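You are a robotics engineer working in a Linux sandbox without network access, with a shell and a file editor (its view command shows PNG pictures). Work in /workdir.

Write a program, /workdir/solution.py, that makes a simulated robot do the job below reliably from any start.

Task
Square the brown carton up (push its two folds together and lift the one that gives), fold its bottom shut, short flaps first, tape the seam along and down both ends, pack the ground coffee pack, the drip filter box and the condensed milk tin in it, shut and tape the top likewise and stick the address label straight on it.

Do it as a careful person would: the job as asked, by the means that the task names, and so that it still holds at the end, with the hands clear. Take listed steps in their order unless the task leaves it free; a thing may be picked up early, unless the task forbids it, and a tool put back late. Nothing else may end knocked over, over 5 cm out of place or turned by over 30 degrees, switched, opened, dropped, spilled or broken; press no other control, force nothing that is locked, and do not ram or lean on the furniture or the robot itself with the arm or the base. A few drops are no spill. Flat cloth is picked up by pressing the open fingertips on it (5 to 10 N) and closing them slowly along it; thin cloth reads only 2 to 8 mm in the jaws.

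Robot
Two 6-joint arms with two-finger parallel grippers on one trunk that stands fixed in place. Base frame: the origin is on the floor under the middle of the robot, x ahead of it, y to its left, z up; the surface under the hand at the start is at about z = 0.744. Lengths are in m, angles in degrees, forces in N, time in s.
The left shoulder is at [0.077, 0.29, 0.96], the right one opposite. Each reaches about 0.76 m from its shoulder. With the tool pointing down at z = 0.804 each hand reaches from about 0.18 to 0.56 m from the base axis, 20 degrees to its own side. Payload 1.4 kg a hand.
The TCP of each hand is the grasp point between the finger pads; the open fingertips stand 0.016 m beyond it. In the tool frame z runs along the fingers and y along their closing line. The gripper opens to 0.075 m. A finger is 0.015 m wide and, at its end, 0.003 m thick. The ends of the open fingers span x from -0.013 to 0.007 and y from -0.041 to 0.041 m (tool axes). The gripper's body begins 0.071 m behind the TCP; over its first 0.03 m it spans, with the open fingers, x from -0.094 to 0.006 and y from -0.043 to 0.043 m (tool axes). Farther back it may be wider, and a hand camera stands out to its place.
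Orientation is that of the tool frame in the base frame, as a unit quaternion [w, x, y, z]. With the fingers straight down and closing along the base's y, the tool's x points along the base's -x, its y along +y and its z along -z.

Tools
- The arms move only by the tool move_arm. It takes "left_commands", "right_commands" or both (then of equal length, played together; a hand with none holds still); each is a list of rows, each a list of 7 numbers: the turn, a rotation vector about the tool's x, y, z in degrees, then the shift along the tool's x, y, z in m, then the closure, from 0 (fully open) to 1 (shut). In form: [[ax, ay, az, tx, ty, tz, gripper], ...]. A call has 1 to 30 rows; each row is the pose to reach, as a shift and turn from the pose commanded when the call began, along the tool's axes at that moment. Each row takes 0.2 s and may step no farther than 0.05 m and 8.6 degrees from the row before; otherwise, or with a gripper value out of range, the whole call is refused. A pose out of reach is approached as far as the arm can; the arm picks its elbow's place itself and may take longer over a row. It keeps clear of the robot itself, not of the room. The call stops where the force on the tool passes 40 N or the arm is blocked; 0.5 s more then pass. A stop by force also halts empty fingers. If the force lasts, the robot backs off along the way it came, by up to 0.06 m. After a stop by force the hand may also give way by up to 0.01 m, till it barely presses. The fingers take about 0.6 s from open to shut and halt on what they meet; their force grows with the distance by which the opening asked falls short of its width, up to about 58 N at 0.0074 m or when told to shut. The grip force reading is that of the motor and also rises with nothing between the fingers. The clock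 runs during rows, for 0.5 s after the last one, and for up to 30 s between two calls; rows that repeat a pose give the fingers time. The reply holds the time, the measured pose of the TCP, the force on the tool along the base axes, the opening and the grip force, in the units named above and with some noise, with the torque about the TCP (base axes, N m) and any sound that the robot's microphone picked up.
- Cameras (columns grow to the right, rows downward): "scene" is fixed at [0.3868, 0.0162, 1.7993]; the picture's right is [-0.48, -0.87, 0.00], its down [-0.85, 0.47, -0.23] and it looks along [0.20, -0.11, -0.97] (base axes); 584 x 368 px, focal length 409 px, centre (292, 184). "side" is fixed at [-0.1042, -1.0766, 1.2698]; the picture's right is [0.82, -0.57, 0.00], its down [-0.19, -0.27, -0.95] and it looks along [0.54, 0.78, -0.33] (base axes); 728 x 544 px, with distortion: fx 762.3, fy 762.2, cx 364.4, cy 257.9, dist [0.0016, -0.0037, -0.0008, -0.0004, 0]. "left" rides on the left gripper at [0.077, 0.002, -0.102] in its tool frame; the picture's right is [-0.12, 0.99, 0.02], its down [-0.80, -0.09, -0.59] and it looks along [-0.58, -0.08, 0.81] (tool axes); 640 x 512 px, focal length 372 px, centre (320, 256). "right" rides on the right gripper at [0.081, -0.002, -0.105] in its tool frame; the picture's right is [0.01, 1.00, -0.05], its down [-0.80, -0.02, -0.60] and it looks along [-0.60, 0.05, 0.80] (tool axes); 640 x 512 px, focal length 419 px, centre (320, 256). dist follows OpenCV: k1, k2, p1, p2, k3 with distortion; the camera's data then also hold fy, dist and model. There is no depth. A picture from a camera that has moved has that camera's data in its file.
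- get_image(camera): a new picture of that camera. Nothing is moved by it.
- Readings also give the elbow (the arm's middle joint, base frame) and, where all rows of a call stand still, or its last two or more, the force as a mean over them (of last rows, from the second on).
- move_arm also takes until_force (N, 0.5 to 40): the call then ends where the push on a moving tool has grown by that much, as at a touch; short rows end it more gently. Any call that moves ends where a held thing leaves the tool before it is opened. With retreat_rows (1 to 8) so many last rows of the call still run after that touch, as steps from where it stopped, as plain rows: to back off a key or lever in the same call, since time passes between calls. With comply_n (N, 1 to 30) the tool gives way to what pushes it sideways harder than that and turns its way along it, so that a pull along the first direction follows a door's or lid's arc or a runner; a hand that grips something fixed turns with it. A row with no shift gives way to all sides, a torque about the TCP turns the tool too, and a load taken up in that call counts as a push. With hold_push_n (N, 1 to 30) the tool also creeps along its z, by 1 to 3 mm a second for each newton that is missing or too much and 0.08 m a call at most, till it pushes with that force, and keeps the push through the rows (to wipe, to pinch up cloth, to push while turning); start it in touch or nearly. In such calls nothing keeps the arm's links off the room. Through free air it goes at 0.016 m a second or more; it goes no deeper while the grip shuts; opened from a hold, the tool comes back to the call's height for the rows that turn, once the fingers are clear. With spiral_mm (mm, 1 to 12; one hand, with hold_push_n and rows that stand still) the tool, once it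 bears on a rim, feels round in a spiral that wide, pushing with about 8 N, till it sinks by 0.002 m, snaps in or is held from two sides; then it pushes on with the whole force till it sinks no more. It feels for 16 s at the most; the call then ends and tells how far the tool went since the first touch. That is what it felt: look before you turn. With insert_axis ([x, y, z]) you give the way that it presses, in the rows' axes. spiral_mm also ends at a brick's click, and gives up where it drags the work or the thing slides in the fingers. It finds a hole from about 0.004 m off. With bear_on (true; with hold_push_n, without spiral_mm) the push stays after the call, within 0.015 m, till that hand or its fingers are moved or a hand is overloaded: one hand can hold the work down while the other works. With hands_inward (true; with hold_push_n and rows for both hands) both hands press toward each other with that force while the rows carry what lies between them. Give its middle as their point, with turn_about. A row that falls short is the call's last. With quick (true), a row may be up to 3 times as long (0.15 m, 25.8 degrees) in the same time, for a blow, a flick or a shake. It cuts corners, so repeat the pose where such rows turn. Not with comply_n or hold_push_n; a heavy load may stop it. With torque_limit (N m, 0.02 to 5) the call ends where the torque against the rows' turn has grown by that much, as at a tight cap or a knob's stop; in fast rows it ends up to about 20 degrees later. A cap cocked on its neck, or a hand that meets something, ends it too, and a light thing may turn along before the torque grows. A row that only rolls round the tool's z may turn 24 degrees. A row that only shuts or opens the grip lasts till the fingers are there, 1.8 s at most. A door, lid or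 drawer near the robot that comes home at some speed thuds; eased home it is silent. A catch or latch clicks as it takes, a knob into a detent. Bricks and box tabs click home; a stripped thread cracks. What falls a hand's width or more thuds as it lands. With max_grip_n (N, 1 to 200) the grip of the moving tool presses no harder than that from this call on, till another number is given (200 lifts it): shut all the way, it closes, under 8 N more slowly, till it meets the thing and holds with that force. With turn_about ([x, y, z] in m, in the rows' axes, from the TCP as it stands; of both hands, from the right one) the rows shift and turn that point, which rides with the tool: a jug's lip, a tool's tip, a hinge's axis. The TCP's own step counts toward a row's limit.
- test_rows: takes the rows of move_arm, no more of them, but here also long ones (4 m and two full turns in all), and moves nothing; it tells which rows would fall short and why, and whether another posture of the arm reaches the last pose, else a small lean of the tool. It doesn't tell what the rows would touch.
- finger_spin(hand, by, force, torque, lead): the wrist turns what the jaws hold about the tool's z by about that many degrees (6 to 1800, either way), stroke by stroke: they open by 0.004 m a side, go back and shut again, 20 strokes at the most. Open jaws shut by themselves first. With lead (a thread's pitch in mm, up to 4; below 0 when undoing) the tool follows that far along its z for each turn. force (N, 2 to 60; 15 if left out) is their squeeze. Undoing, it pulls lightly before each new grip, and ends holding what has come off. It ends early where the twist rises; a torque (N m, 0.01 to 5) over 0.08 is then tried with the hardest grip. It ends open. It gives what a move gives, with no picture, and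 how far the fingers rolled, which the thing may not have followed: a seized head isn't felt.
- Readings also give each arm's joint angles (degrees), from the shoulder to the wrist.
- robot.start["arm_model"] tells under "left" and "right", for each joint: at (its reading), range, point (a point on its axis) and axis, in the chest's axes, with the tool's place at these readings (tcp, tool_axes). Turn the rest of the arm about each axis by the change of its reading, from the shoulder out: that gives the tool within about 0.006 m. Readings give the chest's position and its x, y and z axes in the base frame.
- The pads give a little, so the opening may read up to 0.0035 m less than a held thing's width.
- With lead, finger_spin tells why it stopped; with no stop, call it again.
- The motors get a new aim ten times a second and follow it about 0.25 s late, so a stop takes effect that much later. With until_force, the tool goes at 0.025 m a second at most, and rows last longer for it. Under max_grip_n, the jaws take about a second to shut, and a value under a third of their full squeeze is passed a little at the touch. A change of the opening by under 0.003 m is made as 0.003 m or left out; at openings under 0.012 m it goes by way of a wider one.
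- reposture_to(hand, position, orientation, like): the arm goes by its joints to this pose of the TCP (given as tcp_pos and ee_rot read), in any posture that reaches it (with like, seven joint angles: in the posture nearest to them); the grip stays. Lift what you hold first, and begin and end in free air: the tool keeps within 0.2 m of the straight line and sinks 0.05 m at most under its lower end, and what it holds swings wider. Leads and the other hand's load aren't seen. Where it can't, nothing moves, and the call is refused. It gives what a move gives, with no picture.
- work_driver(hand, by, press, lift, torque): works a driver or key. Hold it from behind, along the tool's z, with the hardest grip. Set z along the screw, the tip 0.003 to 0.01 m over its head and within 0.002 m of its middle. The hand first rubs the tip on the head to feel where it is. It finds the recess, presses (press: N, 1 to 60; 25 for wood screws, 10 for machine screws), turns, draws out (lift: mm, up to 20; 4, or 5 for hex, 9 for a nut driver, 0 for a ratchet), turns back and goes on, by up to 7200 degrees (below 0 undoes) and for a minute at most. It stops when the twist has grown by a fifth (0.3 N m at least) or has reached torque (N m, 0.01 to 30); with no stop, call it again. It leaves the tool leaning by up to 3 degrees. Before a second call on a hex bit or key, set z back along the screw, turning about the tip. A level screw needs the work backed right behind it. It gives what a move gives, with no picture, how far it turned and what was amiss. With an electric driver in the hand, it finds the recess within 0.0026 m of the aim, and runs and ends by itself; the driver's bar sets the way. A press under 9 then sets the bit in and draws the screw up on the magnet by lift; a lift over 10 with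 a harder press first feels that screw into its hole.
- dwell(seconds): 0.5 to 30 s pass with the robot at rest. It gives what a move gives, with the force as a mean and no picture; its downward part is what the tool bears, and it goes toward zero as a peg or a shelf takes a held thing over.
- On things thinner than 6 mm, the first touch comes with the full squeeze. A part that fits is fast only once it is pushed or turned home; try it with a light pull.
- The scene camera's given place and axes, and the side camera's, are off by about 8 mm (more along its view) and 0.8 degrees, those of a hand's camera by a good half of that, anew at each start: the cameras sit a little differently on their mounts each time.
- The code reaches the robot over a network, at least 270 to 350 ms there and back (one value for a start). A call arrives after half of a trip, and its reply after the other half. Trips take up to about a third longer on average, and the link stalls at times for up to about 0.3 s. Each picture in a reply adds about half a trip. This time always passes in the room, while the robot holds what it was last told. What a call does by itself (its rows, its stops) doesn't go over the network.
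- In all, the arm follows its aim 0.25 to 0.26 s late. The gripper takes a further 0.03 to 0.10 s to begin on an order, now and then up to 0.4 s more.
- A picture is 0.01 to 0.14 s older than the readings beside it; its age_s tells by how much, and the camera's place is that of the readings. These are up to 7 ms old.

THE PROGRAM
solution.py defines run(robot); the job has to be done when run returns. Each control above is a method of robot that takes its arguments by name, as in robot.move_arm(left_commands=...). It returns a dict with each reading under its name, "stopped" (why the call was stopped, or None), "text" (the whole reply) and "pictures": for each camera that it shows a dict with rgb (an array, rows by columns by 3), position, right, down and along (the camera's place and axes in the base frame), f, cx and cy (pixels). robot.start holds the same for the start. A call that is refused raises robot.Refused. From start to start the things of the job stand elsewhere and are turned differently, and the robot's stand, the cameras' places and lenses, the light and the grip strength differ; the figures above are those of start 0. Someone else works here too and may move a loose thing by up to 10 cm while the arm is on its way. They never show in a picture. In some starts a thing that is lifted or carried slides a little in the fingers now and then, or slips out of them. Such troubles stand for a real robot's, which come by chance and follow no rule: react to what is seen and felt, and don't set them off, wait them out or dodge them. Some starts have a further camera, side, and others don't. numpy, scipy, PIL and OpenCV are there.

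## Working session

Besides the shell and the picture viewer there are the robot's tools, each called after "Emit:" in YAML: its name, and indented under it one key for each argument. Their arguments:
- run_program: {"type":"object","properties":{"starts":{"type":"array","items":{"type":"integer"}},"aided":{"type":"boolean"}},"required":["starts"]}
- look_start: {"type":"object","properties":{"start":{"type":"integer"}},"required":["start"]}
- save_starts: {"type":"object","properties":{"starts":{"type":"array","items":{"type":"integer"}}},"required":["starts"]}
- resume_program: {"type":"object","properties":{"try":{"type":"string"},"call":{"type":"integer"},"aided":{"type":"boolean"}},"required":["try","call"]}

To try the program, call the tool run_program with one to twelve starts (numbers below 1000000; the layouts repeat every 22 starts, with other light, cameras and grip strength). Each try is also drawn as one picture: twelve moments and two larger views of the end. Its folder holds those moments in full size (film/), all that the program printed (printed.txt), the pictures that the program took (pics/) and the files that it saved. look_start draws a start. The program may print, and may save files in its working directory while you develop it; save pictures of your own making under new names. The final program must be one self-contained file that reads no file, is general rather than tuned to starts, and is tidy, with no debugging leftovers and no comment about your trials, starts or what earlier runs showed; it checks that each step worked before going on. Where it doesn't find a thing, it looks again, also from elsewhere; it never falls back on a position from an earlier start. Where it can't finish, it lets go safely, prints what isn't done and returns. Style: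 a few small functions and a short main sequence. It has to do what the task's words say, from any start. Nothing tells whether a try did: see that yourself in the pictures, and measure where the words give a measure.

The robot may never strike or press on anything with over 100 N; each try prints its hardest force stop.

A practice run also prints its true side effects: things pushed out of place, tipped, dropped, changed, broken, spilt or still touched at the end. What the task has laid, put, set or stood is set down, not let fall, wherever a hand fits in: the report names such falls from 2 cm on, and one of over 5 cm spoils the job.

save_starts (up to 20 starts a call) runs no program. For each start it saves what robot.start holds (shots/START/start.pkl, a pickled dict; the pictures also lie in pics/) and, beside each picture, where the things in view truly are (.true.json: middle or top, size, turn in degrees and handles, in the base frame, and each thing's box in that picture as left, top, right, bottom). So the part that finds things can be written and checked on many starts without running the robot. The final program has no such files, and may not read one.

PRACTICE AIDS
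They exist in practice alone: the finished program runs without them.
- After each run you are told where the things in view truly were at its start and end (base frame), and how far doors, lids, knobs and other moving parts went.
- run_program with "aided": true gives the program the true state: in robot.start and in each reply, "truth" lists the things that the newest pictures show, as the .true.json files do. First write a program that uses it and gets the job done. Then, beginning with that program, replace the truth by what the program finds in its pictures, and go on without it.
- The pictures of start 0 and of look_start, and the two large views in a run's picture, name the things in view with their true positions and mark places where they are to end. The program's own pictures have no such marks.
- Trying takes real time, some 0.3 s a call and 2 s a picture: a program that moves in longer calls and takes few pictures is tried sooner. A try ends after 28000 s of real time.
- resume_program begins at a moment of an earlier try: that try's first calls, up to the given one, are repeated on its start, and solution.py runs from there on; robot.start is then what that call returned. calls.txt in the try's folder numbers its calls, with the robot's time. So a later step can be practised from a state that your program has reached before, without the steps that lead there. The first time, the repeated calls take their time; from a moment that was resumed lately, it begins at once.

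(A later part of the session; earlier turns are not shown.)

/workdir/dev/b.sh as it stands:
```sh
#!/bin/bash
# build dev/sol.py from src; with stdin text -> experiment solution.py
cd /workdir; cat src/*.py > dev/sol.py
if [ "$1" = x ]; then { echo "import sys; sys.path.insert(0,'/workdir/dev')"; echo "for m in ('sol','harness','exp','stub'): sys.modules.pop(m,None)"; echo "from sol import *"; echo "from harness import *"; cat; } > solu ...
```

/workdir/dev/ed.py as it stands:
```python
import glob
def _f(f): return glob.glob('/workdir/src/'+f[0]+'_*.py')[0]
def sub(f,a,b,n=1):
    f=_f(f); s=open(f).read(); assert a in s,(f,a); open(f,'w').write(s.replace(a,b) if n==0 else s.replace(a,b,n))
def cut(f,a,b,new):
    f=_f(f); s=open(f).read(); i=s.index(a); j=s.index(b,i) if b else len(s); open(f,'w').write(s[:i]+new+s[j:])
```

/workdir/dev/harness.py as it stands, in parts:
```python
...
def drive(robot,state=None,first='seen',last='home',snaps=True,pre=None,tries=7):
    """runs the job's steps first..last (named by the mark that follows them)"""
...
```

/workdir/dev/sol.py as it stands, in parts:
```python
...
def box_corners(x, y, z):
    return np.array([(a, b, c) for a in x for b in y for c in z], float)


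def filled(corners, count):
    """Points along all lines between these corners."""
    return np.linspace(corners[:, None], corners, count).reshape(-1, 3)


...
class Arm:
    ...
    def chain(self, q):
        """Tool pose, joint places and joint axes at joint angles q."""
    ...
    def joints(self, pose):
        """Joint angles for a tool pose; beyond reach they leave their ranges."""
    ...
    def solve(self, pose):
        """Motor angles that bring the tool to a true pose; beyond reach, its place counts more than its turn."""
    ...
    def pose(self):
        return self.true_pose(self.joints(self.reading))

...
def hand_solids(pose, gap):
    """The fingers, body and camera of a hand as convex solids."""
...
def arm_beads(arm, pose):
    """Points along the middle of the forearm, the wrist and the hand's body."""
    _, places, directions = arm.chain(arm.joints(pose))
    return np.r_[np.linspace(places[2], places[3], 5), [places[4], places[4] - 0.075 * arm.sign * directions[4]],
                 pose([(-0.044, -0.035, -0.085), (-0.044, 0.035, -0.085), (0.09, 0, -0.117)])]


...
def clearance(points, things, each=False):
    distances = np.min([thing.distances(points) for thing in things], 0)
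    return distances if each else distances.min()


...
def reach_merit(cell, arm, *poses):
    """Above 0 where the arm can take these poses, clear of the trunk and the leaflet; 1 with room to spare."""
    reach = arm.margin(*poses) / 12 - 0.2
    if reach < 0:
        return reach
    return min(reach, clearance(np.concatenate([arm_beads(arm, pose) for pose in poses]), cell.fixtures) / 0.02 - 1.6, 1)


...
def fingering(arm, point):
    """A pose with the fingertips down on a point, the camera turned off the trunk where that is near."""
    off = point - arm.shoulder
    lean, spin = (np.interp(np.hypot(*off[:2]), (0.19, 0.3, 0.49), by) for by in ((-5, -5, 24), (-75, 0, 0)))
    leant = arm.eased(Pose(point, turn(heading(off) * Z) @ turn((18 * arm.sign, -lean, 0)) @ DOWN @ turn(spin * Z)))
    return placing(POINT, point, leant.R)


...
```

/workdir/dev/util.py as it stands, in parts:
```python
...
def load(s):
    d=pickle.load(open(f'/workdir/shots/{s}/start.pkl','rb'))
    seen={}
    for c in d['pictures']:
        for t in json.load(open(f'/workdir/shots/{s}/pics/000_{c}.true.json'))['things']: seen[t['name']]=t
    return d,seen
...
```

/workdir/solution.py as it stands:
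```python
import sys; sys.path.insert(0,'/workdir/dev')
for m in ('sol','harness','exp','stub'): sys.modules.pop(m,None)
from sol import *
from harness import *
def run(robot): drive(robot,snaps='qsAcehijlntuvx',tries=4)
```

```bash
cd /workdir/dev; cat > b2.py <<'E'
from p2 import *
def st(run,n): return pickle.loads(pickle.load(open(f'/workdir/runs/{run}/st/state_{n}.pkl','rb'))['cell'])
def show(a,p): return I(p.p*1000),I(a.joints(p)),[round(1000*clearance(filled(s,7),[TRUNK])) for s in hand_solids(p,0)],I(1000*clearance(arm_beads(a,p),[TRUNK],each=True))
for run,n in (('077_start56',192),('077_start56',211),('077_start57',147),('081_start57',147)):
    c=st(run,n); a=c.right; print(run,*show(a,a.reading),'true',I(a.pose.p*1000))
start=c.carton
for spot in [(0.18,0,.014),(.16,.02,.014),(.14,.04,.014),(.18,.04,.014),(.2,.045,.014),(.14,.08,.014),(.18,.09,.014)]:
    for h in (.06,.03,0):
        p=fingering(a,start(np.array(spot)+h*Z)); m=a.chain(a.solve(p))[0]
        print(spot,h,round(reach_merit(c,a,p),2),*show(a,m))
E
python3 b2.py
```

```text
077_start56 280,-320,759 -24,25,139,18,64,-2 [115, 109, 93, 94, 31, 5] 291,243,201,172,162,144,213,148,169,28 true 275,-321,763
077_start56 280,-319,761 -24,24,140,17,64,-1 [114, 107, 91, 92, 30, 4] 293,243,201,171,160,141,210,146,168,27 true 276,-320,765
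077_start57 212,-363,814 -27,-2,147,42,72,-81 [27, 55, 13, 34, 25, 20] 314,272,230,194,171,109,161,112,56,50 true 208,-360,816
081_start57 215,-365,816 -26,-3,147,42,72,-86 [29, 58, 15, 35, 32, 28] 314,273,232,196,174,111,162,114,54,57 true 206,-362,819
(0.18, 0, 0.014) 0.06 0.9 214,-367,823 -27,-4,146,45,72,-86 [28, 57, 14, 37, 31, 28] 313,274,235,201,180,116,165,113,55,58
(0.18, 0, 0.014) 0.03 0.87 214,-367,793 -27,2,149,35,72,-86 [29, 58, 14, 33, 32, 28] 314,267,220,180,154,97,154,114,54,58
(0.18, 0, 0.014) 0 0.87 215,-367,762 -27,10,152,25,72,-86 [35, 63, 15, 32, 32, 32] 310,256,205,160,130,84,148,114,55,59
(0.16, 0.02, 0.014) 0.06 1 242,-357,823 -20,1,141,44,72,-85 [57, 88, 43, 64, 59, 50] 314,275,237,209,196,138,195,142,80,72
(0.16, 0.02, 0.014) 0.03 1 242,-357,793 -20,7,144,35,72,-85 [58, 88, 43, 62, 59, 51] 312,266,223,190,173,122,186,142,80,72
(0.16, 0.02, 0.014) 0 1 243,-357,762 -20,14,146,26,72,-85 [61, 92, 44, 63, 60, 53] 306,254,208,171,152,113,181,143,80,73
(0.14, 0.04, 0.014) 0.06 1 268,-347,823 -16,7,135,44,72,-75 [87, 115, 73, 95, 74, 62] 312,273,241,221,218,166,229,173,114,82
(0.14, 0.04, 0.014) 0.03 1 269,-347,793 -16,13,137,36,72,-75 [88, 116, 74, 94, 74, 62] 308,263,227,204,198,154,221,173,114,82
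(0.14, 0.04, 0.014) 0 1 269,-347,762 -16,19,139,28,72,-75 [90, 119, 75, 95, 75, 65] 300,253,214,188,180,147,218,174,115,83
(0.18, 0.04, 0.014) 0.06 1 250,-384,823 -27,5,137,44,72,-80 [65, 92, 52, 73, 64, 55] 313,274,238,212,201,145,201,150,96,79
(0.18, 0.04, 0.014) 0.03 1 250,-385,793 -27,11,140,36,72,-80 [66, 92, 52, 71, 64, 55] 309,264,223,193,178,130,192,151,95,79
(0.18, 0.04, 0.014) 0 1 251,-385,762 -27,17,141,27,72,-80 [68, 96, 52, 70, 65, 57] 302,252,208,175,159,122,188,151,96,80
(0.2, 0.045, 0.014) 0.06 1 244,-405,823 -33,7,135,44,72,-76 [60, 84, 48, 69, 63, 55] 312,273,237,210,197,140,197,143,96,82
(0.2, 0.045, 0.014) 0.03 1 245,-405,793 -33,12,138,36,72,-76 [61, 85, 47, 66, 63, 56] 308,263,222,190,174,125,188,144,96,82
(0.2, 0.045, 0.014) 0 1 245,-406,762 -33,18,140,28,72,-76 [63, 88, 48, 64, 64, 57] 300,251,206,172,154,116,184,144,96,83
(0.14, 0.08, 0.014) 0.06 1 302,-364,824 -19,18,122,47,72,-49 [130, 146, 122, 143, 79, 54] 301,269,248,242,250,206,270,208,174,78
(0.14, 0.08, 0.014) 0.03 1 303,-365,793 -19,23,124,40,72,-49 [130, 147, 123, 142, 79, 55] 294,260,236,226,233,197,265,208,174,78
(0.14, 0.08, 0.014) 0 1 303,-365,763 -19,28,125,33,72,-49 [131, 149, 123, 143, 80, 55] 287,250,224,213,219,193,262,209,175,79
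(0.18, 0.09, 0.014) 0.06 1 292,-405,824 -29,19,120,47,72,-47 [122, 132, 117, 135, 67, 44] 299,266,244,233,239,194,258,193,170,70
(0.18, 0.09, 0.014) 0.03 1 293,-406,793 -29,24,122,40,72,-47 [122, 133, 116, 134, 67, 45] 292,256,230,217,222,184,252,193,170,69
(0.18, 0.09, 0.014) 0 1 293,-406,763 -29,29,124,34,72,-47 [123, 135, 116, 132, 68, 45] 284,245,216,202,207,179,250,194,170,70
```

```bash
cd /workdir/dev; python3 - <<'E'
from ed import *
sub('c','pose([(-0.044, -0.035, -0.085), (-0.044, 0.035, -0.085), (0.09, 0, -0.117)])]','pose(np.r_[box_corners((-0.078, -0.03), (-0.035, 0.035), (-0.085,)), [(0.09, 0, -0.117)]])]')
E
cd ..; dev/b.sh; cd dev; (OMP_NUM_THREADS=1 python3 dry2.py 0 1 2 3 4 5 6 7 8 9 10 > /tmp/dryA.txt 2>&1 & OMP_NUM_THREADS=1 python3 dry2.py 11 12 13 14 15 16 17 18 19 20 21 > /tmp/dryB.txt 2>&1; wait); cat /tmp/dryA.txt /tmp/dryB.txt | cut -c1-260 | head -70
```

```text
0 (36s) rest 550,-550,30 m0.70; flat 450,-120,-88 m0.36; drip:l460,250,-40; [bottom: rq3-2@fold_short_flaps:1523 lq2-13@press_shut:1594]; grou:l435,0,100; drip:l435,0,20; cond:l435,25,20
1 (39s) rest 550,-550,30 m0.75; flat 450,-100,-88 m0.27; grou:l435,225,80; cond:l535,275,0; [bottom: rq3-1@fold_short_flaps:1523 lq2-8@press_shut:1594]; grou:l435,25,-60; drip:l435,-25,40; cond:l410,-25,0
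2 (39s) rest 575,-500,40 m0.69; flat 430,-180,-104 m0.39; [tube: lq2-3@raise_walls:1391]; grou:l385,-50,40; drip:l360,100,160; cond:l360,-25,0; slide 400,-140,-100
3 (37s) rest 550,-525,30 m0.64; flat 430,-160,-104 m0.48; [tube: lq2-20@raise_walls:1391 lq3-3@park:685]; [inverted: lq2-18@stand_up:1424]; [bottom: rq3-1@fold_short_flaps:1523 lq2-5@press_shut:1594]; grou:l385,-50,40; [coffee: lq3-17@let_go:1094]; cond:l335,2
4 (43s) rest 425,-600,10 m0.66; flat 430,-140,-104 m0.29; drip:l435,150,100; [tube: lfeed-16@arc:1380]; [bottom: lq2-5@press_shut:1594]; drip:l335,-50,40; cond:l335,-75,0
5 (41s) rest 175,-550,-20 m0.74; flat 410,-160,-104 m0.21; grou:l585,150,-20; raising 0.21; [bottom: rq3-2@fold_short_flaps:1523 lq2-14@press_shut:1594]; grou:l410,-25,40; drip:l410,-50,0; cond:l410,-25,160
6 (47s) rest 550,-525,40 m0.65; flat 450,-140,-104 m0.45; [tube: lq2-4@square_up:1355]; [bottom: lq2-3@press_shut:1594]; grou:l360,-50,20; drip:l335,-75,20; cond:l335,-75,60; slide 420,-160,-70; [way: rq3-4@slide:1442 rq2-6@slide:1442]
7 (37s) rest 550,-550,30 m0.65; flat 450,-100,-88 m0.40; grou:l460,275,-100; [bottom: rq3-2@fold_short_flaps:1523 lq2-14@press_shut:1594]; grou:l435,0,80; drip:l460,0,140; cond:l460,-50,0
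8 (38s) rest 500,-625,20 m0.56; flat 450,-180,-96 m0.23; drip:l660,175,60; [bottom: rq3-1@fold_short_flaps:1523 lq2-8@press_shut:1594]; grou:l460,-25,120; drip:l435,-50,20; cond:l435,-25,60
9 (26s) rest 550,-550,30 m0.59; flat 430,-160,-104 m0.48; [room: rq2-15@let_go:1094]; [bottom: lq2-2@press_shut:1594 rq3-4@pick:1072 rq2-14@pick:1072]; grou:l385,-50,60; [coffee: rq3-2@pick:1072]; drip:l385,-25,40; cond:l385,-50,0; [top: rq3-4@pick:1072 rq2-14
10 (46s) rest 600,-400,60 m0.16; flat 430,-40,-112 m0.38; [room: rq2-14@set_down:1105]; [tube: lq3-2@raise_walls:1391 lq2-5@square_up:1355]; [bottom: rq2-14@pick:1072]; grou:l360,-50,20; drip:l335,-50,0; cond:l335,-25,80; [top: rq2-14@fetch_gun:1737]; slide 46
11 (39s) rest 450,-600,20 m0.59; flat 470,-120,-88 m0.34; drip:l560,275,0; grou:l435,-25,0; drip:l410,-25,120; cond:l410,-50,40; slide 420,-140,-90
12 (43s) rest 175,-525,20 m0.72; flat 430,-80,-112 m0.14; grou:l585,175,0; drip:l635,100,100; cond:l610,250,180; [room: lq2-13@set_down:1103]; [tube: lq2-10@square_up:1355]; [bottom: lq2-2@press_shut:1594]; grou:l410,-25,20; drip:l335,-75,40; [drip: lq2-13@set
13 (40s) rest 150,-675,-30 m0.66; flat 410,-100,-112 m0.23; grou:l535,175,-120; cond:l610,150,60; [bottom: lq2-1@press_shut:1594]; raising 0.03; grou:l360,-50,40; drip:l360,-50,40; cond:l360,-50,0
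14 (39s) rest 550,-575,30 m0.67; flat 450,-160,-96 m0.27; drip:l460,250,40; grou:l435,-25,60; drip:l435,-25,40; cond:l435,-25,160; [tin: lq2-14@set_down:1103 lq3-1@set_down:1104]
15 (41s) rest 550,-500,40 m0.61; flat 430,-100,-112 m0.60; [tube: lq2-8@raise_walls:1391]; [bottom: rq3-2@fold_short_flaps:1523 lq2-14@press_shut:1594]; grou:l410,0,80; drip:l410,-50,120; cond:l385,-50,0; [tin: lq2-5@pick:1072]; slide 420,-80,-100
16 (39s) rest 575,-500,40 m0.70; flat 430,-180,-104 m0.39; [tube: lq2-4@raise_walls:1391]; grou:l435,-25,0; [coffee: lq2-2@let_go:1094]; drip:l435,-25,-140; cond:l410,-25,0
17 (41s) rest 450,-600,20 m0.72; flat 430,-160,-104 m0.47; grou:l385,-50,60; drip:l385,-50,20; cond:l385,-50,20
18 (39s) rest 500,-600,30 m0.71; flat 470,-140,-96 m0.50; grou:l385,0,80; drip:l385,-50,20; cond:l385,-50,0
19 (30s) rest 600,-475,40 m0.64; flat 450,-100,-96 m0.59; grou:l385,0,100; drip:l385,-50,100; [tin: rq2-18@pick:1072]; slide 460,-120,-90
20 (29s) rest 525,-525,30 m0.33; flat 430,-100,-104 m0.66; [bottom: rq3-1@fold_short_flaps:1523 lq2-7@press_shut:1594]; grou:l335,-25,100; drip:l335,-50,0; cond:l335,-25,0; slide 380,-140,-100
21 (41s) rest 575,-500,40 m0.70; flat 430,-180,-104 m0.39; [room: lq2-4@drag_flat:1343]; [tube: lq2-15@square_up:1355]; [bottom: rq2-6@fetch_gun:1737]; grou:l410,0,60; drip:l385,-25,0; cond:l385,-25,0; slide 420,-160,-100
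```

```bash
cd /workdir; dev/b.sh x <<'E'
def run(robot): drive(robot,snaps='qsAcehijlntuvx',tries=4)
E
```

```text
(no output)
```

Emit:
run_program:
  starts: [70,73,75,77,78,79,81,82,83,85,86,87]
  aided: true

```text
start 70: the program ran to its end; ended at 1277 s after 660 calls; force stops 0; side effects: none; picture: runs/082_start70/film.png
truly, at the start (base frame, m): brown carton middle [0.413, -0.104, 0.744], turned -91.0 degrees; ground coffee pack middle [0.312, 0.159, 0.762], turned -53.0 degrees; brown carton inside top [0.368, -0.103, 0.821], turned -91.0 degrees; drip filter box middle [0.447, 0.067, 0.775], turned 153.0 degrees; condensed milk tin middle [0.527, 0.267, 0.773], turned 47.0 degrees; address label middle [0.578, 0.123, 0.817], turned -92.0 degrees; brown carton left bottom flap middle [0.328, -0.067, 0.75], turned to 0.0 degrees (shut 90.0, open 0.0); brown carton front bottom flap middle [0.324, -0.103, 0.744], turned to 0.0 degrees (shut 90.0, open 0.0); brown carton left wall middle [0.413, -0.069, 0.75], turned to 2.0 degrees (shut 90.0, open 0.0); brown carton back bottom flap middle [0.321, -0.252, 0.753], turned to 0.0 degrees (shut 90.0, open 0.0); brown carton back wall middle [0.41, -0.254, 0.753], turned to 178.0 degrees (shut 90.0, open 0.0); brown carton left top flap middle [0.498, -0.07, 0.75], turned to 0.0 degrees (shut 90.0, open 0.0); brown carton right bottom flap middle [0.325, -0.288, 0.747], turned to -0.0 degrees (shut 90.0, open 0.0); brown carton front top flap middle [0.501, -0.105, 0.744], turned to 0.0 degrees (shut 90.0, open 0.0); brown carton right wall middle [0.41, -0.289, 0.747], turned to 2.0 degrees (shut 90.0, open 0.0); brown carton back top flap middle [0.499, -0.255, 0.753], turned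 to 0.0 degrees (shut 90.0, open 0.0)
truly, at the end (base frame, m): brown carton middle [0.494, -0.199, 0.795], turned -52.0 degrees; address label middle [0.459, -0.223, 0.847], turned -143.0 degrees; brown carton back top flap middle [0.405, -0.271, 0.845], turned to 90.1 degrees (shut 90.0, open 0.0); brown carton back wall middle [0.375, -0.295, 0.795], turned to 90.6 degrees (shut 90.0, open 0.0); brown carton left top flap middle [0.389, -0.189, 0.841], turned to 89.8 degrees (shut 90.0, open 0.0); brown carton right top flap middle [0.48, -0.305, 0.841], turned to 89.8 degrees (shut 90.0, open 0.0); brown carton front top flap middle [0.464, -0.222, 0.845], turned to 90.0 degrees (shut 90.0, open 0.0); brown carton left wall middle [0.365, -0.159, 0.795], turned to 89.4 degrees (shut 90.0, open 0.0); brown carton back bottom flap middle [0.405, -0.271, 0.744], turned to 90.0 degrees (shut 90.0, open 0.0); brown carton right wall middle [0.504, -0.335, 0.795], turned to 89.4 degrees (shut 90.0, open 0.0); red tape gun middle [0.455, -0.5, 0.771], turned -26.0 degrees
truly, parts that move: brown carton left bottom flap turns from 90 (shut) to 0 (open) degrees: 0 at the start, 0 to 94.9 on the way, 89.7 at the end; brown carton front bottom flap turns from 90 (shut) to 0 (open) degrees: 0 at the start, -1.3 to 90.3 on the way, 90 at the end; brown carton left wall turns from 90 (shut) to 0 (open) degrees: 2 at the start, 2 to 135 on the way, 89.4 at the end; brown carton back bottom flap turns from 90 (shut) to 0 (open) degrees: 0 at the start, -10.3 to 90.3 on the way, 90 at the end; brown carton back wall turns from 90 (shut) to 0 (open) degrees: 178 at the start, 45 to 178 on the way, 90.6 at the end; brown carton left top flap turns from 90 (shut) to 0 (open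) degrees: 0 at the start, 0 to 96.7 on the way, 89.8 at the end; brown carton right bottom flap turns from 90 (shut) to 0 (open) degrees: -0 at the start, -0 to 91.6 on the way, 89.7 at the end; brown carton front top flap turns from 90 (shut) to 0 (open) degrees: 0 at the start, -12.3 to 90 on the way, 90 at the end

start 73: the program ran to its end; ended at 1297 s after 662 calls; force stops 0; side effects: none; picture: runs/082_start73/film.png
truly, at the start (base frame, m): brown carton middle [0.494, -0.155, 0.748], turned -97.0 degrees; ground coffee pack middle [0.479, 0.101, 0.767], turned 92.0 degrees; brown carton inside top [0.45, -0.149, 0.824], turned -97.0 degrees; drip filter box middle [0.531, 0.204, 0.779], turned 179.0 degrees; condensed milk tin middle [0.62, 0.028, 0.777], turned -51.0 degrees; address label middle [0.677, 0.175, 0.821], turned -96.0 degrees; brown carton back bottom flap middle [0.387, -0.292, 0.757], turned to 0.0 degrees (shut 90.0, open 0.0); brown carton front bottom flap middle [0.406, -0.143, 0.748], turned to 0.0 degrees (shut 90.0, open 0.0); brown carton left bottom flap middle [0.414, -0.109, 0.754], turned to 0.0 degrees (shut 90.0, open 0.0); brown carton right bottom flap middle [0.386, -0.327, 0.75], turned to -0.0 degrees (shut 90.0, open 0.0); brown carton back wall middle [0.475, -0.303, 0.757], turned to 178.0 degrees (shut 90.0, open 0.0); brown carton left wall middle [0.499, -0.12, 0.754], turned to 2.0 degrees (shut 90.0, open 0.0); brown carton right wall middle [0.47, -0.338, 0.75], turned to 2.0 degrees (shut 90.0, open 0.0); brown carton back top flap middle [0.563, -0.315, 0.757], turned to 0.0 degrees (shut 90.0, open 0.0); brown carton front top flap middle [0.582, -0.166, 0.748], turned to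 0.0 degrees (shut 90.0, open 0.0); brown carton left top flap middle [0.583, -0.131, 0.754], turned to 0.0 degrees (shut 90.0, open 0.0)
truly, at the end (base frame, m): brown carton middle [0.501, -0.196, 0.798], turned -53.0 degrees; address label middle [0.466, -0.216, 0.851], turned -145.0 degrees; brown carton back top flap middle [0.41, -0.266, 0.849], turned to 90.2 degrees (shut 90.0, open 0.0); brown carton back wall middle [0.379, -0.289, 0.798], turned to 90.3 degrees (shut 90.0, open 0.0); brown carton left top flap middle [0.396, -0.184, 0.845], turned to 89.9 degrees (shut 90.0, open 0.0); brown carton right top flap middle [0.485, -0.301, 0.845], turned to 89.9 degrees (shut 90.0, open 0.0); brown carton front top flap middle [0.471, -0.219, 0.849], turned to 90.2 degrees (shut 90.0, open 0.0); brown carton left wall middle [0.373, -0.153, 0.798], turned to 89.7 degrees (shut 90.0, open 0.0); brown carton back bottom flap middle [0.41, -0.266, 0.748], turned to 90.0 degrees (shut 90.0, open 0.0); brown carton right wall middle [0.508, -0.332, 0.798], turned to 89.7 degrees (shut 90.0, open 0.0)
truly, parts that move: brown carton back bottom flap turns from 90 (shut) to 0 (open) degrees: 0 at the start, -11.8 to 90.2 on the way, 90 at the end; brown carton front bottom flap turns from 90 (shut) to 0 (open) degrees: 0 at the start, -0.4 to 90.3 on the way, 90 at the end; brown carton left bottom flap turns from 90 (shut) to 0 (open) degrees: 0 at the start, 0 to 98.5 on the way, 89.7 at the end; brown carton right bottom flap turns from 90 (shut) to 0 (open) degrees: -0 at the start, -0 to 96.4 on the way, 89.7 at the end; brown carton back wall turns from 90 (shut) to 0 (open) degrees: 178 at the start, 45 to 178 on the way, 90.3 at the end; brown carton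 left wall turns from 90 (shut) to 0 (open) degrees: 2 at the start, 2 to 135 on the way, 89.7 at the end; brown carton right wall turns from 90 (shut) to 0 (open) degrees: 2 at the start, 2 to 135 on the way, 89.7 at the end; brown carton back top flap turns from 90 (shut) to 0 (open) degrees: 0 at the start, -2.4 to 90.3 on the way, 90.2 at the end

start 75: the program ran to its end; ended at 1306 s after 636 calls; force stops 0; side effects: none; picture: runs/082_start75/film.png
truly, at the start (base frame, m): brown carton middle [0.434, -0.158, 0.737], turned -31.0 degrees; ground coffee pack middle [0.395, 0.114, 0.755], turned 49.0 degrees; brown carton inside top [0.411, -0.196, 0.814], turned -31.0 degrees; drip filter box middle [0.522, 0.237, 0.768], turned -166.0 degrees; condensed milk tin middle [0.648, 0.287, 0.766], turned 24.0 degrees; address label middle [0.629, 0.093, 0.811], turned -80.0 degrees; brown carton left wall middle [0.404, -0.14, 0.744], turned to 2.0 degrees (shut 90.0, open 0.0); brown carton left bottom flap middle [0.361, -0.213, 0.744], turned to 0.0 degrees (shut 90.0, open 0.0); brown carton left top flap middle [0.447, -0.067, 0.744], turned to 0.0 degrees (shut 90.0, open 0.0); brown carton front bottom flap middle [0.389, -0.234, 0.737], turned to 0.0 degrees (shut 90.0, open 0.0); brown carton front top flap middle [0.479, -0.081, 0.737], turned to 0.0 degrees (shut 90.0, open 0.0); label feeder middle [0.654, 0.098, 0.773], turned -80.0 degrees; brown carton back wall middle [0.563, -0.234, 0.747], turned to 178.0 degrees (shut 90.0, open 0.0); brown carton back bottom flap middle [0.518, -0.311, 0.747], turned to 0.0 degrees (shut 90.0, open 0.0); brown carton back top flap middle [0.608, -0.158, 0.747], turned to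 0.0 degrees (shut 90.0, open 0.0)
truly, at the end (base frame, m): brown carton middle [0.515, -0.078, 0.788], turned -79.0 degrees; address label middle [0.476, -0.078, 0.841], turned -169.0 degrees; brown carton left top flap middle [0.426, -0.02, 0.835], turned to 89.8 degrees (shut 90.0, open 0.0); brown carton right top flap middle [0.453, -0.165, 0.835], turned to 89.8 degrees (shut 90.0, open 0.0); brown carton left wall middle [0.418, 0.017, 0.788], turned to 89.5 degrees (shut 90.0, open 0.0); brown carton back top flap middle [0.402, -0.101, 0.839], turned to 90.1 degrees (shut 90.0, open 0.0); brown carton right wall middle [0.461, -0.203, 0.788], turned to 89.5 degrees (shut 90.0, open 0.0); brown carton back wall middle [0.364, -0.108, 0.788], turned to 90.5 degrees (shut 90.0, open 0.0); red tape gun middle [0.48, -0.452, 0.765], turned -50.0 degrees; brown carton front top flap middle [0.477, -0.085, 0.839], turned to 90.1 degrees (shut 90.0, open 0.0)
truly, parts that move: brown carton left wall turns from 90 (shut) to 0 (open) degrees: 2 at the start, 2 to 135 on the way, 89.5 at the end; brown carton left bottom flap turns from 90 (shut) to 0 (open) degrees: 0 at the start, 0 to 95.3 on the way, 89.7 at the end; brown carton left top flap turns from 90 (shut) to 0 (open) degrees: 0 at the start, -1.4 to 92.7 on the way, 89.8 at the end; brown carton front bottom flap turns from 90 (shut) to 0 (open) degrees: 0 at the start, -0.4 to 90.3 on the way, 90 at the end; brown carton front top flap turns from 90 (shut) to 0 (open) degrees: 0 at the start, -12.4 to 90.2 on the way, 90.1 at the end; brown carton back wall turns from 90 (shut) to 0 (open) degrees: 178 at the start, 45 to 178 on the way, 90.5 at the end; brown carton back bottom flap turns from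 90 (shut) to 0 (open) degrees: 0 at the start, -11.9 to 90.3 on the way, 90 at the end; brown carton back top flap turns from 90 (shut) to 0 (open) degrees: 0 at the start, -3.6 to 90.3 on the way, 90.1 at the end

start 77: the program ran to its end; ended at 1357 s after 682 calls; force stops 0; side effects: none; picture: runs/082_start77/film.png
truly, at the start (base frame, m): brown carton middle [0.456, -0.176, 0.734], turned -5.0 degrees; ground coffee pack middle [0.495, 0.18, 0.755], turned 177.0 degrees; brown carton inside top [0.452, -0.221, 0.811], turned -5.0 degrees; drip filter box middle [0.476, 0.062, 0.769], turned -18.0 degrees; condensed milk tin middle [0.458, 0.314, 0.76], turned -136.0 degrees; address label middle [0.68, 0.145, 0.808], turned -82.0 degrees; brown carton left wall middle [0.421, -0.173, 0.741], turned to 2.0 degrees (shut 90.0, open 0.0); brown carton left top flap middle [0.428, -0.089, 0.741], turned to 0.0 degrees (shut 90.0, open 0.0); brown carton left bottom flap middle [0.414, -0.258, 0.741], turned to 0.0 degrees (shut 90.0, open 0.0); brown carton front top flap middle [0.464, -0.088, 0.734], turned to 0.0 degrees (shut 90.0, open 0.0); brown carton front bottom flap middle [0.449, -0.265, 0.734], turned to 0.0 degrees (shut 90.0, open 0.0); brown carton back wall middle [0.606, -0.189, 0.743], turned to 178.0 degrees (shut 90.0, open 0.0); brown carton back top flap middle [0.613, -0.1, 0.743], turned to 0.0 degrees (shut 90.0, open 0.0); brown carton back bottom flap middle [0.598, -0.278, 0.743], turned to 0.0 degrees (shut 90.0, open 0.0); brown carton right bottom flap middle [0.633, -0.277, 0.737], turned to -0.0 degrees (shut 90.0, open 0.0)
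truly, at the end (base frame, m): brown carton middle [0.516, -0.147, 0.785], turned -97.0 degrees; address label middle [0.474, -0.134, 0.837], turned 172.0 degrees; brown carton right top flap middle [0.431, -0.212, 0.832], turned to 89.9 degrees (shut 90.0, open 0.0); brown carton left top flap middle [0.448, -0.066, 0.832], turned to 89.9 degrees (shut 90.0, open 0.0); brown carton right wall middle [0.426, -0.25, 0.785], turned to 89.5 degrees (shut 90.0, open 0.0); brown carton back top flap middle [0.401, -0.135, 0.835], turned to 90.2 degrees (shut 90.0, open 0.0); brown carton left wall middle [0.452, -0.028, 0.785], turned to 89.5 degrees (shut 90.0, open 0.0); brown carton back wall middle [0.363, -0.131, 0.785], turned to 90.5 degrees (shut 90.0, open 0.0)
truly, parts that move: brown carton left wall turns from 90 (shut) to 0 (open) degrees: 2 at the start, 2 to 135 on the way, 89.5 at the end; brown carton left top flap turns from 90 (shut) to 0 (open) degrees: 0 at the start, -1 to 97.4 on the way, 89.9 at the end; brown carton left bottom flap turns from 90 (shut) to 0 (open) degrees: 0 at the start, 0 to 93 on the way, 89.7 at the end; brown carton front top flap turns from 90 (shut) to 0 (open) degrees: 0 at the start, -12.4 to 90.3 on the way, 90.2 at the end; brown carton front bottom flap turns from 90 (shut) to 0 (open) degrees: 0 at the start, -0.4 to 90.3 on the way, 90 at the end; brown carton back wall turns from 90 (shut) to 0 (open) degrees: 178 at the start, 45 to 178 on the way, 90.5 at the end; brown carton back top flap turns from 90 (shut) to 0 (open) degrees: 0 at the start, -3.3 to 90.3 on the way, 90.2 at the end; brown carton back bottom flap turns from 90 (shut) to 0 (open) degrees: 0 at the start, -12.8 to 90.3 on the way, 90 at the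 end

start 78: the program ran to its end; ended at 1600 s after 823 calls; force stops 0; side effects: none; picture: runs/082_start78/film.png
truly, at the start (base frame, m): ground coffee pack middle [0.596, 0.089, 0.759], turned 24.0 degrees; brown carton inside top [0.437, -0.129, 0.816], turned -129.0 degrees; drip filter box middle [0.512, 0.005, 0.77], turned -18.0 degrees; condensed milk tin middle [0.431, 0.05, 0.768], turned -125.0 degrees; address label middle [0.653, -0.032, 0.812], turned -117.0 degrees; brown carton back bottom flap middle [0.308, -0.218, 0.748], turned to 0.0 degrees (shut 90.0, open 0.0); brown carton front bottom flap middle [0.403, -0.101, 0.739], turned to 0.0 degrees (shut 90.0, open 0.0); brown carton back wall middle [0.377, -0.274, 0.748], turned to 178.0 degrees (shut 90.0, open 0.0); brown carton left bottom flap middle [0.428, -0.077, 0.745], turned to 0.0 degrees (shut 90.0, open 0.0); brown carton left wall middle [0.494, -0.13, 0.745], turned to 2.0 degrees (shut 90.0, open 0.0); brown carton back top flap middle [0.446, -0.33, 0.748], turned to 0.0 degrees (shut 90.0, open 0.0); brown carton right top flap middle [0.42, -0.355, 0.741], turned to -0.0 degrees (shut 90.0, open 0.0); brown carton front top flap middle [0.54, -0.214, 0.739], turned to 0.0 degrees (shut 90.0, open 0.0); brown carton left top flap middle [0.559, -0.184, 0.745], turned to 0.0 degrees (shut 90.0, open 0.0); red tape gun middle [0.214, -0.468, 0.766], turned 16.0 degrees
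truly, at the end (base frame, m): brown carton middle [0.482, -0.202, 0.79], turned -55.0 degrees; address label middle [0.445, -0.224, 0.842], turned -146.0 degrees; red tape gun middle [0.215, -0.465, 0.766], turned 17.0 degrees; brown carton back top flap middle [0.388, -0.271, 0.84], turned to 90.1 degrees (shut 90.0, open 0.0); brown carton back wall middle [0.357, -0.293, 0.789], turned to 90.5 degrees (shut 90.0, open 0.0); brown carton left top flap middle [0.377, -0.187, 0.836], turned to 89.8 degrees (shut 90.0, open 0.0); brown carton right top flap middle [0.462, -0.308, 0.836], turned to 89.8 degrees (shut 90.0, open 0.0); folded yellow t-shirt middle [-0.136, -0.68, 0.786]; brown carton left wall middle [0.354, -0.157, 0.79], turned to 89.5 degrees (shut 90.0, open 0.0)
truly, parts that move: brown carton back bottom flap turns from 90 (shut) to 0 (open) degrees: 0 at the start, -11.9 to 90.3 on the way, 90 at the end; brown carton front bottom flap turns from 90 (shut) to 0 (open) degrees: 0 at the start, -1.4 to 90.3 on the way, 90 at the end; brown carton back wall turns from 90 (shut) to 0 (open) degrees: 178 at the start, 45 to 178 on the way, 90.5 at the end; brown carton left bottom flap turns from 90 (shut) to 0 (open) degrees: 0 at the start, 0 to 94.7 on the way, 89.7 at the end; brown carton left wall turns from 90 (shut) to 0 (open) degrees: 2 at the start, 2 to 135 on the way, 89.5 at the end; brown carton back top flap turns from 90 (shut) to 0 (open) degrees: 0 at the start, -3 to 90.3 on the way, 90.1 at the end; brown carton right top flap turns from 90 (shut) to 0 (open) degrees: -0 at the start, -0 to 90 on the way, 89.8 at the end; brown carton front top flap turns from 90 (shut) to 0 (open) degrees: 0 at the start, -13 to 89.9 on the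 way, 89.9 at the end

start 79: the program ran to its end; ended at 505 s after 278 calls; force stops 6, the hardest at 76 N; side effects: none; picture: runs/082_start79/film.png
truly, at the start (base frame, m): brown carton middle [0.291, -0.195, 0.737], turned -116.0 degrees; ground coffee pack middle [0.36, -0.034, 0.755], turned -65.0 degrees; brown carton inside top [0.251, -0.175, 0.814], turned -116.0 degrees; drip filter box middle [0.635, 0.054, 0.769], turned 20.0 degrees; condensed milk tin middle [0.455, 0.061, 0.765], turned 61.0 degrees; address label middle [0.618, -0.157, 0.811], turned -129.0 degrees; brown carton left wall middle [0.307, -0.163, 0.744], turned to 2.0 degrees (shut 90.0, open 0.0); brown carton left top flap middle [0.383, -0.201, 0.744], turned to 0.0 degrees (shut 90.0, open 0.0); brown carton front top flap middle [0.371, -0.234, 0.737], turned to 0.0 degrees (shut 90.0, open 0.0); brown carton back wall middle [0.225, -0.329, 0.747], turned to 178.0 degrees (shut 90.0, open 0.0); brown carton back top flap middle [0.304, -0.369, 0.747], turned to 0.0 degrees (shut 90.0, open 0.0); brown carton left bottom flap middle [0.231, -0.126, 0.744], turned to 0.0 degrees (shut 90.0, open 0.0); brown carton front bottom flap middle [0.212, -0.155, 0.737], turned to 0.0 degrees (shut 90.0, open 0.0); brown carton right wall middle [0.209, -0.361, 0.74], turned to 2.0 degrees (shut 90.0, open 0.0); brown carton right top flap middle [0.285, -0.398, 0.74], turned to -0.0 degrees (shut 90.0, open 0.0); brown carton back bottom flap middle [0.145, -0.29, 0.747], turned to 0.0 degrees (shut 90.0, open 0.0)
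truly, at the end (base frame, m): brown carton middle [0.326, -0.198, 0.737], turned -114.0 degrees; ground coffee pack middle [0.525, 0.164, 0.755], turned -19.0 degrees; brown carton inside top [0.285, -0.18, 0.814], turned -114.0 degrees; drip filter box middle [0.635, 0.054, 0.769], turned 20.0 degrees; condensed milk tin middle [0.667, 0.133, 0.765], turned -139.0 degrees; address label middle [0.618, -0.157, 0.811], turned -129.0 degrees; brown carton back wall middle [0.265, -0.335, 0.747], turned to 178.0 degrees (shut 90.0, open 0.0); brown carton right wall middle [0.25, -0.367, 0.74], turned to 2.0 degrees (shut 90.0, open 0.0); brown carton left wall middle [0.34, -0.166, 0.744], turned to 2.0 degrees (shut 90.0, open 0.0); brown carton back top flap middle [0.346, -0.371, 0.747], turned to 0.0 degrees (shut 90.0, open 0.0); brown carton right top flap middle [0.328, -0.401, 0.74], turned to 0.0 degrees (shut 90.0, open 0.0); brown carton left bottom flap middle [0.262, -0.131, 0.744], turned to 0.0 degrees (shut 90.0, open 0.0); brown carton back bottom flap middle [0.184, -0.299, 0.747], turned to -0.0 degrees (shut 90.0, open 0.0); brown carton right bottom flap middle [0.173, -0.332, 0.74], turned to 0.0 degrees (shut 90.0, open 0.0); brown carton left top flap middle [0.418, -0.2, 0.744], turned to 0.0 degrees (shut 90.0, open 0.0); brown carton front bottom flap middle [0.245, -0.162, 0.737], turned to 0.0 degrees (shut 90.0, open 0.0)
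truly, parts that move: brown carton left wall turns from 90 (shut) to 0 (open) degrees: 2 at the start, 2 to 2 on the way, 2 at the end; brown carton left top flap turns from 90 (shut) to 0 (open) degrees: 0 at the start, 0 to 0 on the way, 0 at the end; brown carton front top flap turns from 90 (shut) to 0 (open) degrees: 0 at the start, 0 to 0 on the way, 0 at the end; brown carton back wall turns from 90 (shut) to 0 (open) degrees: 178 at the start, 178 to 178 on the way, 178 at the end; brown carton back top flap turns from 90 (shut) to 0 (open) degrees: 0 at the start, 0 to 0 on the way, 0 at the end; brown carton left bottom flap turns from 90 (shut) to 0 (open) degrees: 0 at the start, 0 to 0 on the way, 0 at the end; brown carton front bottom flap turns from 90 (shut) to 0 (open) degrees: 0 at the start, 0 to 0 on the way, 0 at the end; brown carton right wall turns from 90 (shut) to 0 (open) degrees: 2 at the start, 2 to 2 on the way, 2 at the end
FAILED stopped in row 7 (right hand): the force on the tool passed its limit at 55 N (the readings are from after the stop); the commanded pose is now the measured one

start 81: the program ran to its end; ended at 1252 s after 639 calls; force stops 0; side effects: none; picture: runs/082_start81/film.png
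truly, at the start (base frame, m): brown carton middle [0.484, -0.062, 0.746], turned -56.0 degrees; ground coffee pack middle [0.43, 0.165, 0.766], turned -48.0 degrees; brown carton inside top [0.447, -0.087, 0.823], turned -56.0 degrees; drip filter box middle [0.498, 0.355, 0.779], turned -136.0 degrees; condensed milk tin middle [0.552, 0.242, 0.774], turned 164.0 degrees; address label middle [0.677, 0.185, 0.82], turned -93.0 degrees; brown carton left bottom flap middle [0.394, -0.081, 0.753], turned to 0.0 degrees (shut 90.0, open 0.0); brown carton front bottom flap middle [0.41, -0.112, 0.746], turned to 0.0 degrees (shut 90.0, open 0.0); brown carton left wall middle [0.464, -0.033, 0.753], turned to 2.0 degrees (shut 90.0, open 0.0); brown carton left top flap middle [0.534, 0.015, 0.753], turned to 0.0 degrees (shut 90.0, open 0.0); brown carton back bottom flap middle [0.495, -0.236, 0.755], turned to 0.0 degrees (shut 90.0, open 0.0); brown carton front top flap middle [0.557, -0.012, 0.746], turned to 0.0 degrees (shut 90.0, open 0.0); brown carton back wall middle [0.568, -0.186, 0.755], turned to 178.0 degrees (shut 90.0, open 0.0); brown carton right bottom flap middle [0.518, -0.263, 0.749], turned to -0.0 degrees (shut 90.0, open 0.0); brown carton right wall middle [0.588, -0.215, 0.749], turned to 2.0 degrees (shut 90.0, open 0.0); brown carton back top flap middle [0.642, -0.136, 0.755], turned to 0.0 degrees (shut 90.0, open 0.0)
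truly, at the end (base frame, m): brown carton middle [0.511, -0.089, 0.797], turned -98.0 degrees; address label middle [0.469, -0.081, 0.849], turned 170.0 degrees; brown carton left top flap middle [0.446, -0.006, 0.844], turned to 89.9 degrees (shut 90.0, open 0.0); brown carton back top flap middle [0.397, -0.073, 0.847], turned to 90.2 degrees (shut 90.0, open 0.0); brown carton right top flap middle [0.424, -0.151, 0.844], turned to 89.9 degrees (shut 90.0, open 0.0); brown carton back wall middle [0.359, -0.068, 0.797], turned to 90.5 degrees (shut 90.0, open 0.0); brown carton left wall middle [0.452, 0.032, 0.797], turned to 89.5 degrees (shut 90.0, open 0.0); brown carton right wall middle [0.419, -0.189, 0.797], turned to 89.5 degrees (shut 90.0, open 0.0); brown carton front top flap middle [0.474, -0.084, 0.847], turned to 90.2 degrees (shut 90.0, open 0.0); red tape gun middle [0.507, -0.41, 0.773], turned -37.0 degrees; brown carton back bottom flap middle [0.397, -0.073, 0.746], turned to 90.0 degrees (shut 90.0, open 0.0)
truly, parts that move: brown carton left bottom flap turns from 90 (shut) to 0 (open) degrees: 0 at the start, 0 to 96.8 on the way, 89.7 at the end; brown carton front bottom flap turns from 90 (shut) to 0 (open) degrees: 0 at the start, -0.9 to 90.3 on the way, 90 at the end; brown carton left wall turns from 90 (shut) to 0 (open) degrees: 2 at the start, 2 to 135 on the way, 89.5 at the end; brown carton left top flap turns from 90 (shut) to 0 (open) degrees: 0 at the start, 0 to 100.4 on the way, 89.9 at the end; brown carton back bottom flap turns from 90 (shut) to 0 (open) degrees: 0 at the start, -11.7 to 90.3 on the way, 90 at the end; brown carton front top flap turns from 90 (shut) to 0 (open) degrees: 0 at the start, -12.4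 to 90.3 on the way, 90.2 at the end; brown carton back wall turns from 90 (shut) to 0 (open) degrees: 178 at the start, 45 to 178 on the way, 90.5 at the end; brown carton right bottom flap turns from 90 (shut) to 0 (open) degrees: -0 at the start, -0 to 90 on the way, 89.7 at the end

start 82: the program ran to its end; ended at 1312 s after 640 calls; force stops 0; side effects: none; picture: runs/082_start82/film.png
truly, at the start (base frame, m): brown carton middle [0.436, -0.097, 0.736], turned -79.0 degrees; ground coffee pack middle [0.423, 0.283, 0.755], turned -97.0 degrees; brown carton inside top [0.392, -0.106, 0.813], turned -79.0 degrees; drip filter box middle [0.523, 0.223, 0.767], turned 29.0 degrees; condensed milk tin middle [0.456, 0.076, 0.765], turned 147.0 degrees; address label middle [0.669, 0.129, 0.81], turned -115.0 degrees; brown carton front bottom flap middle [0.349, -0.115, 0.736], turned to 0.0 degrees (shut 90.0, open 0.0); brown carton left bottom flap middle [0.346, -0.08, 0.743], turned to 0.0 degrees (shut 90.0, open 0.0); brown carton back bottom flap middle [0.379, -0.262, 0.745], turned to 0.0 degrees (shut 90.0, open 0.0); brown carton left wall middle [0.429, -0.063, 0.743], turned to 2.0 degrees (shut 90.0, open 0.0); brown carton right bottom flap middle [0.39, -0.296, 0.739], turned to -0.0 degrees (shut 90.0, open 0.0); brown carton back wall middle [0.466, -0.244, 0.745], turned to 178.0 degrees (shut 90.0, open 0.0); brown carton right wall middle [0.473, -0.279, 0.739], turned to 2.0 degrees (shut 90.0, open 0.0); brown carton left top flap middle [0.512, -0.046, 0.743], turned to 0.0 degrees (shut 90.0, open 0.0); brown carton front top flap middle [0.523, -0.08, 0.736], turned to 0.0 degrees (shut 90.0, open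 0.0); brown carton back top flap middle [0.553, -0.227, 0.745], turned to 0.0 degrees (shut 90.0, open 0.0)
truly, at the end (base frame, m): brown carton middle [0.494, -0.196, 0.787], turned -50.0 degrees; address label middle [0.457, -0.225, 0.84], turned -140.0 degrees; brown carton back top flap middle [0.407, -0.272, 0.837], turned to 90.1 degrees (shut 90.0, open 0.0); brown carton back wall middle [0.378, -0.296, 0.787], turned to 90.6 degrees (shut 90.0, open 0.0); brown carton left top flap middle [0.389, -0.19, 0.834], turned to 89.8 degrees (shut 90.0, open 0.0); brown carton right top flap middle [0.483, -0.303, 0.834], turned to 89.8 degrees (shut 90.0, open 0.0); brown carton front top flap middle [0.465, -0.221, 0.837], turned to 90.1 degrees (shut 90.0, open 0.0); brown carton left wall middle [0.364, -0.161, 0.787], turned to 89.4 degrees (shut 90.0, open 0.0); brown carton back bottom flap middle [0.407, -0.272, 0.736], turned to 90.0 degrees (shut 90.0, open 0.0); brown carton right wall middle [0.508, -0.332, 0.787], turned to 89.4 degrees (shut 90.0, open 0.0)
truly, parts that move: brown carton front bottom flap turns from 90 (shut) to 0 (open) degrees: 0 at the start, -0.8 to 90.3 on the way, 90 at the end; brown carton left bottom flap turns from 90 (shut) to 0 (open) degrees: 0 at the start, 0 to 97.9 on the way, 89.7 at the end; brown carton back bottom flap turns from 90 (shut) to 0 (open) degrees: 0 at the start, -11.3 to 90.3 on the way, 90 at the end; brown carton left wall turns from 90 (shut) to 0 (open) degrees: 2 at the start, 2 to 135 on the way, 89.4 at the end; brown carton right bottom flap turns from 90 (shut) to 0 (open) degrees: -0 at the start, -0 to 90.9 on the way, 89.7 at the end; brown carton back wall turns from 90 (shut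) to 0 (open) degrees: 178 at the start, 45 to 178 on the way, 90.6 at the end; brown carton right wall turns from 90 (shut) to 0 (open) degrees: 2 at the start, 2 to 135 on the way, 89.4 at the end; brown carton left top flap turns from 90 (shut) to 0 (open) degrees: 0 at the start, 0 to 99.5 on the way, 89.8 at the end

start 83: the program ran to its end; ended at 1364 s after 677 calls; force stops 0; side effects: none; picture: runs/082_start83/film.png
truly, at the start (base frame, m): brown carton middle [0.48, -0.105, 0.738], turned -97.0 degrees; ground coffee pack middle [0.375, 0.138, 0.755], turned 78.0 degrees; brown carton inside top [0.435, -0.099, 0.814], turned -97.0 degrees; drip filter box middle [0.534, 0.084, 0.768], turned 177.0 degrees; condensed milk tin middle [0.467, 0.259, 0.766], turned 166.0 degrees; address label middle [0.639, 0.089, 0.811], turned -97.0 degrees; brown carton back bottom flap middle [0.374, -0.243, 0.747], turned to 0.0 degrees (shut 90.0, open 0.0); brown carton front bottom flap middle [0.392, -0.094, 0.738], turned to 0.0 degrees (shut 90.0, open 0.0); brown carton left bottom flap middle [0.4, -0.06, 0.744], turned to 0.0 degrees (shut 90.0, open 0.0); brown carton right bottom flap middle [0.373, -0.278, 0.74], turned to -0.0 degrees (shut 90.0, open 0.0); brown carton back wall middle [0.462, -0.253, 0.747], turned to 178.0 degrees (shut 90.0, open 0.0); brown carton left wall middle [0.484, -0.07, 0.744], turned to 2.0 degrees (shut 90.0, open 0.0); brown carton right wall middle [0.458, -0.288, 0.74], turned to 2.0 degrees (shut 90.0, open 0.0); brown carton left top flap middle [0.568, -0.08, 0.744], turned to 0.0 degrees (shut 90.0, open 0.0); brown carton back top flap middle [0.55, -0.264, 0.747], turned to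 0.0 degrees (shut 90.0, open 0.0); brown carton front top flap middle [0.568, -0.115, 0.738], turned to 0.0 degrees (shut 90.0, open 0.0)
truly, at the end (base frame, m): brown carton middle [0.504, -0.205, 0.788], turned -53.0 degrees; address label middle [0.466, -0.231, 0.841], turned -143.0 degrees; brown carton back top flap middle [0.413, -0.276, 0.839], turned to 90.2 degrees (shut 90.0, open 0.0); brown carton back wall middle [0.383, -0.299, 0.788], turned to 90.5 degrees (shut 90.0, open 0.0); brown carton left top flap middle [0.399, -0.193, 0.835], turned to 89.9 degrees (shut 90.0, open 0.0); brown carton right top flap middle [0.488, -0.31, 0.835], turned to 89.9 degrees (shut 90.0, open 0.0); brown carton front top flap middle [0.474, -0.228, 0.839], turned to 90.2 degrees (shut 90.0, open 0.0); brown carton left wall middle [0.375, -0.163, 0.788], turned to 89.5 degrees (shut 90.0, open 0.0); brown carton back bottom flap middle [0.413, -0.276, 0.738], turned to 90.0 degrees (shut 90.0, open 0.0); brown carton right wall middle [0.511, -0.341, 0.788], turned to 89.5 degrees (shut 90.0, open 0.0); red tape gun middle [0.473, -0.521, 0.765], turned 18.0 degrees
truly, parts that move: brown carton back bottom flap turns from 90 (shut) to 0 (open) degrees: 0 at the start, -10.9 to 90.3 on the way, 90 at the end; brown carton front bottom flap turns from 90 (shut) to 0 (open) degrees: 0 at the start, -0.8 to 90.3 on the way, 90 at the end; brown carton left bottom flap turns from 90 (shut) to 0 (open) degrees: 0 at the start, 0 to 95 on the way, 89.7 at the end; brown carton right bottom flap turns from 90 (shut) to 0 (open) degrees: -0 at the start, -0 to 91.6 on the way, 89.7 at the end; brown carton back wall turns from 90 (shut) to 0 (open) degrees: 178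 at the start, 45 to 178 on the way, 90.5 at the end; brown carton left wall turns from 90 (shut) to 0 (open) degrees: 2 at the start, 2 to 135 on the way, 89.5 at the end; brown carton right wall turns from 90 (shut) to 0 (open) degrees: 2 at the start, 2 to 135 on the way, 89.5 at the end; brown carton left top flap turns from 90 (shut) to 0 (open) degrees: 0 at the start, 0 to 93.2 on the way, 89.9 at the end

start 85: the program ran to its end; ended at 1301 s after 642 calls; force stops 0; side effects: none; picture: runs/082_start85/film.png
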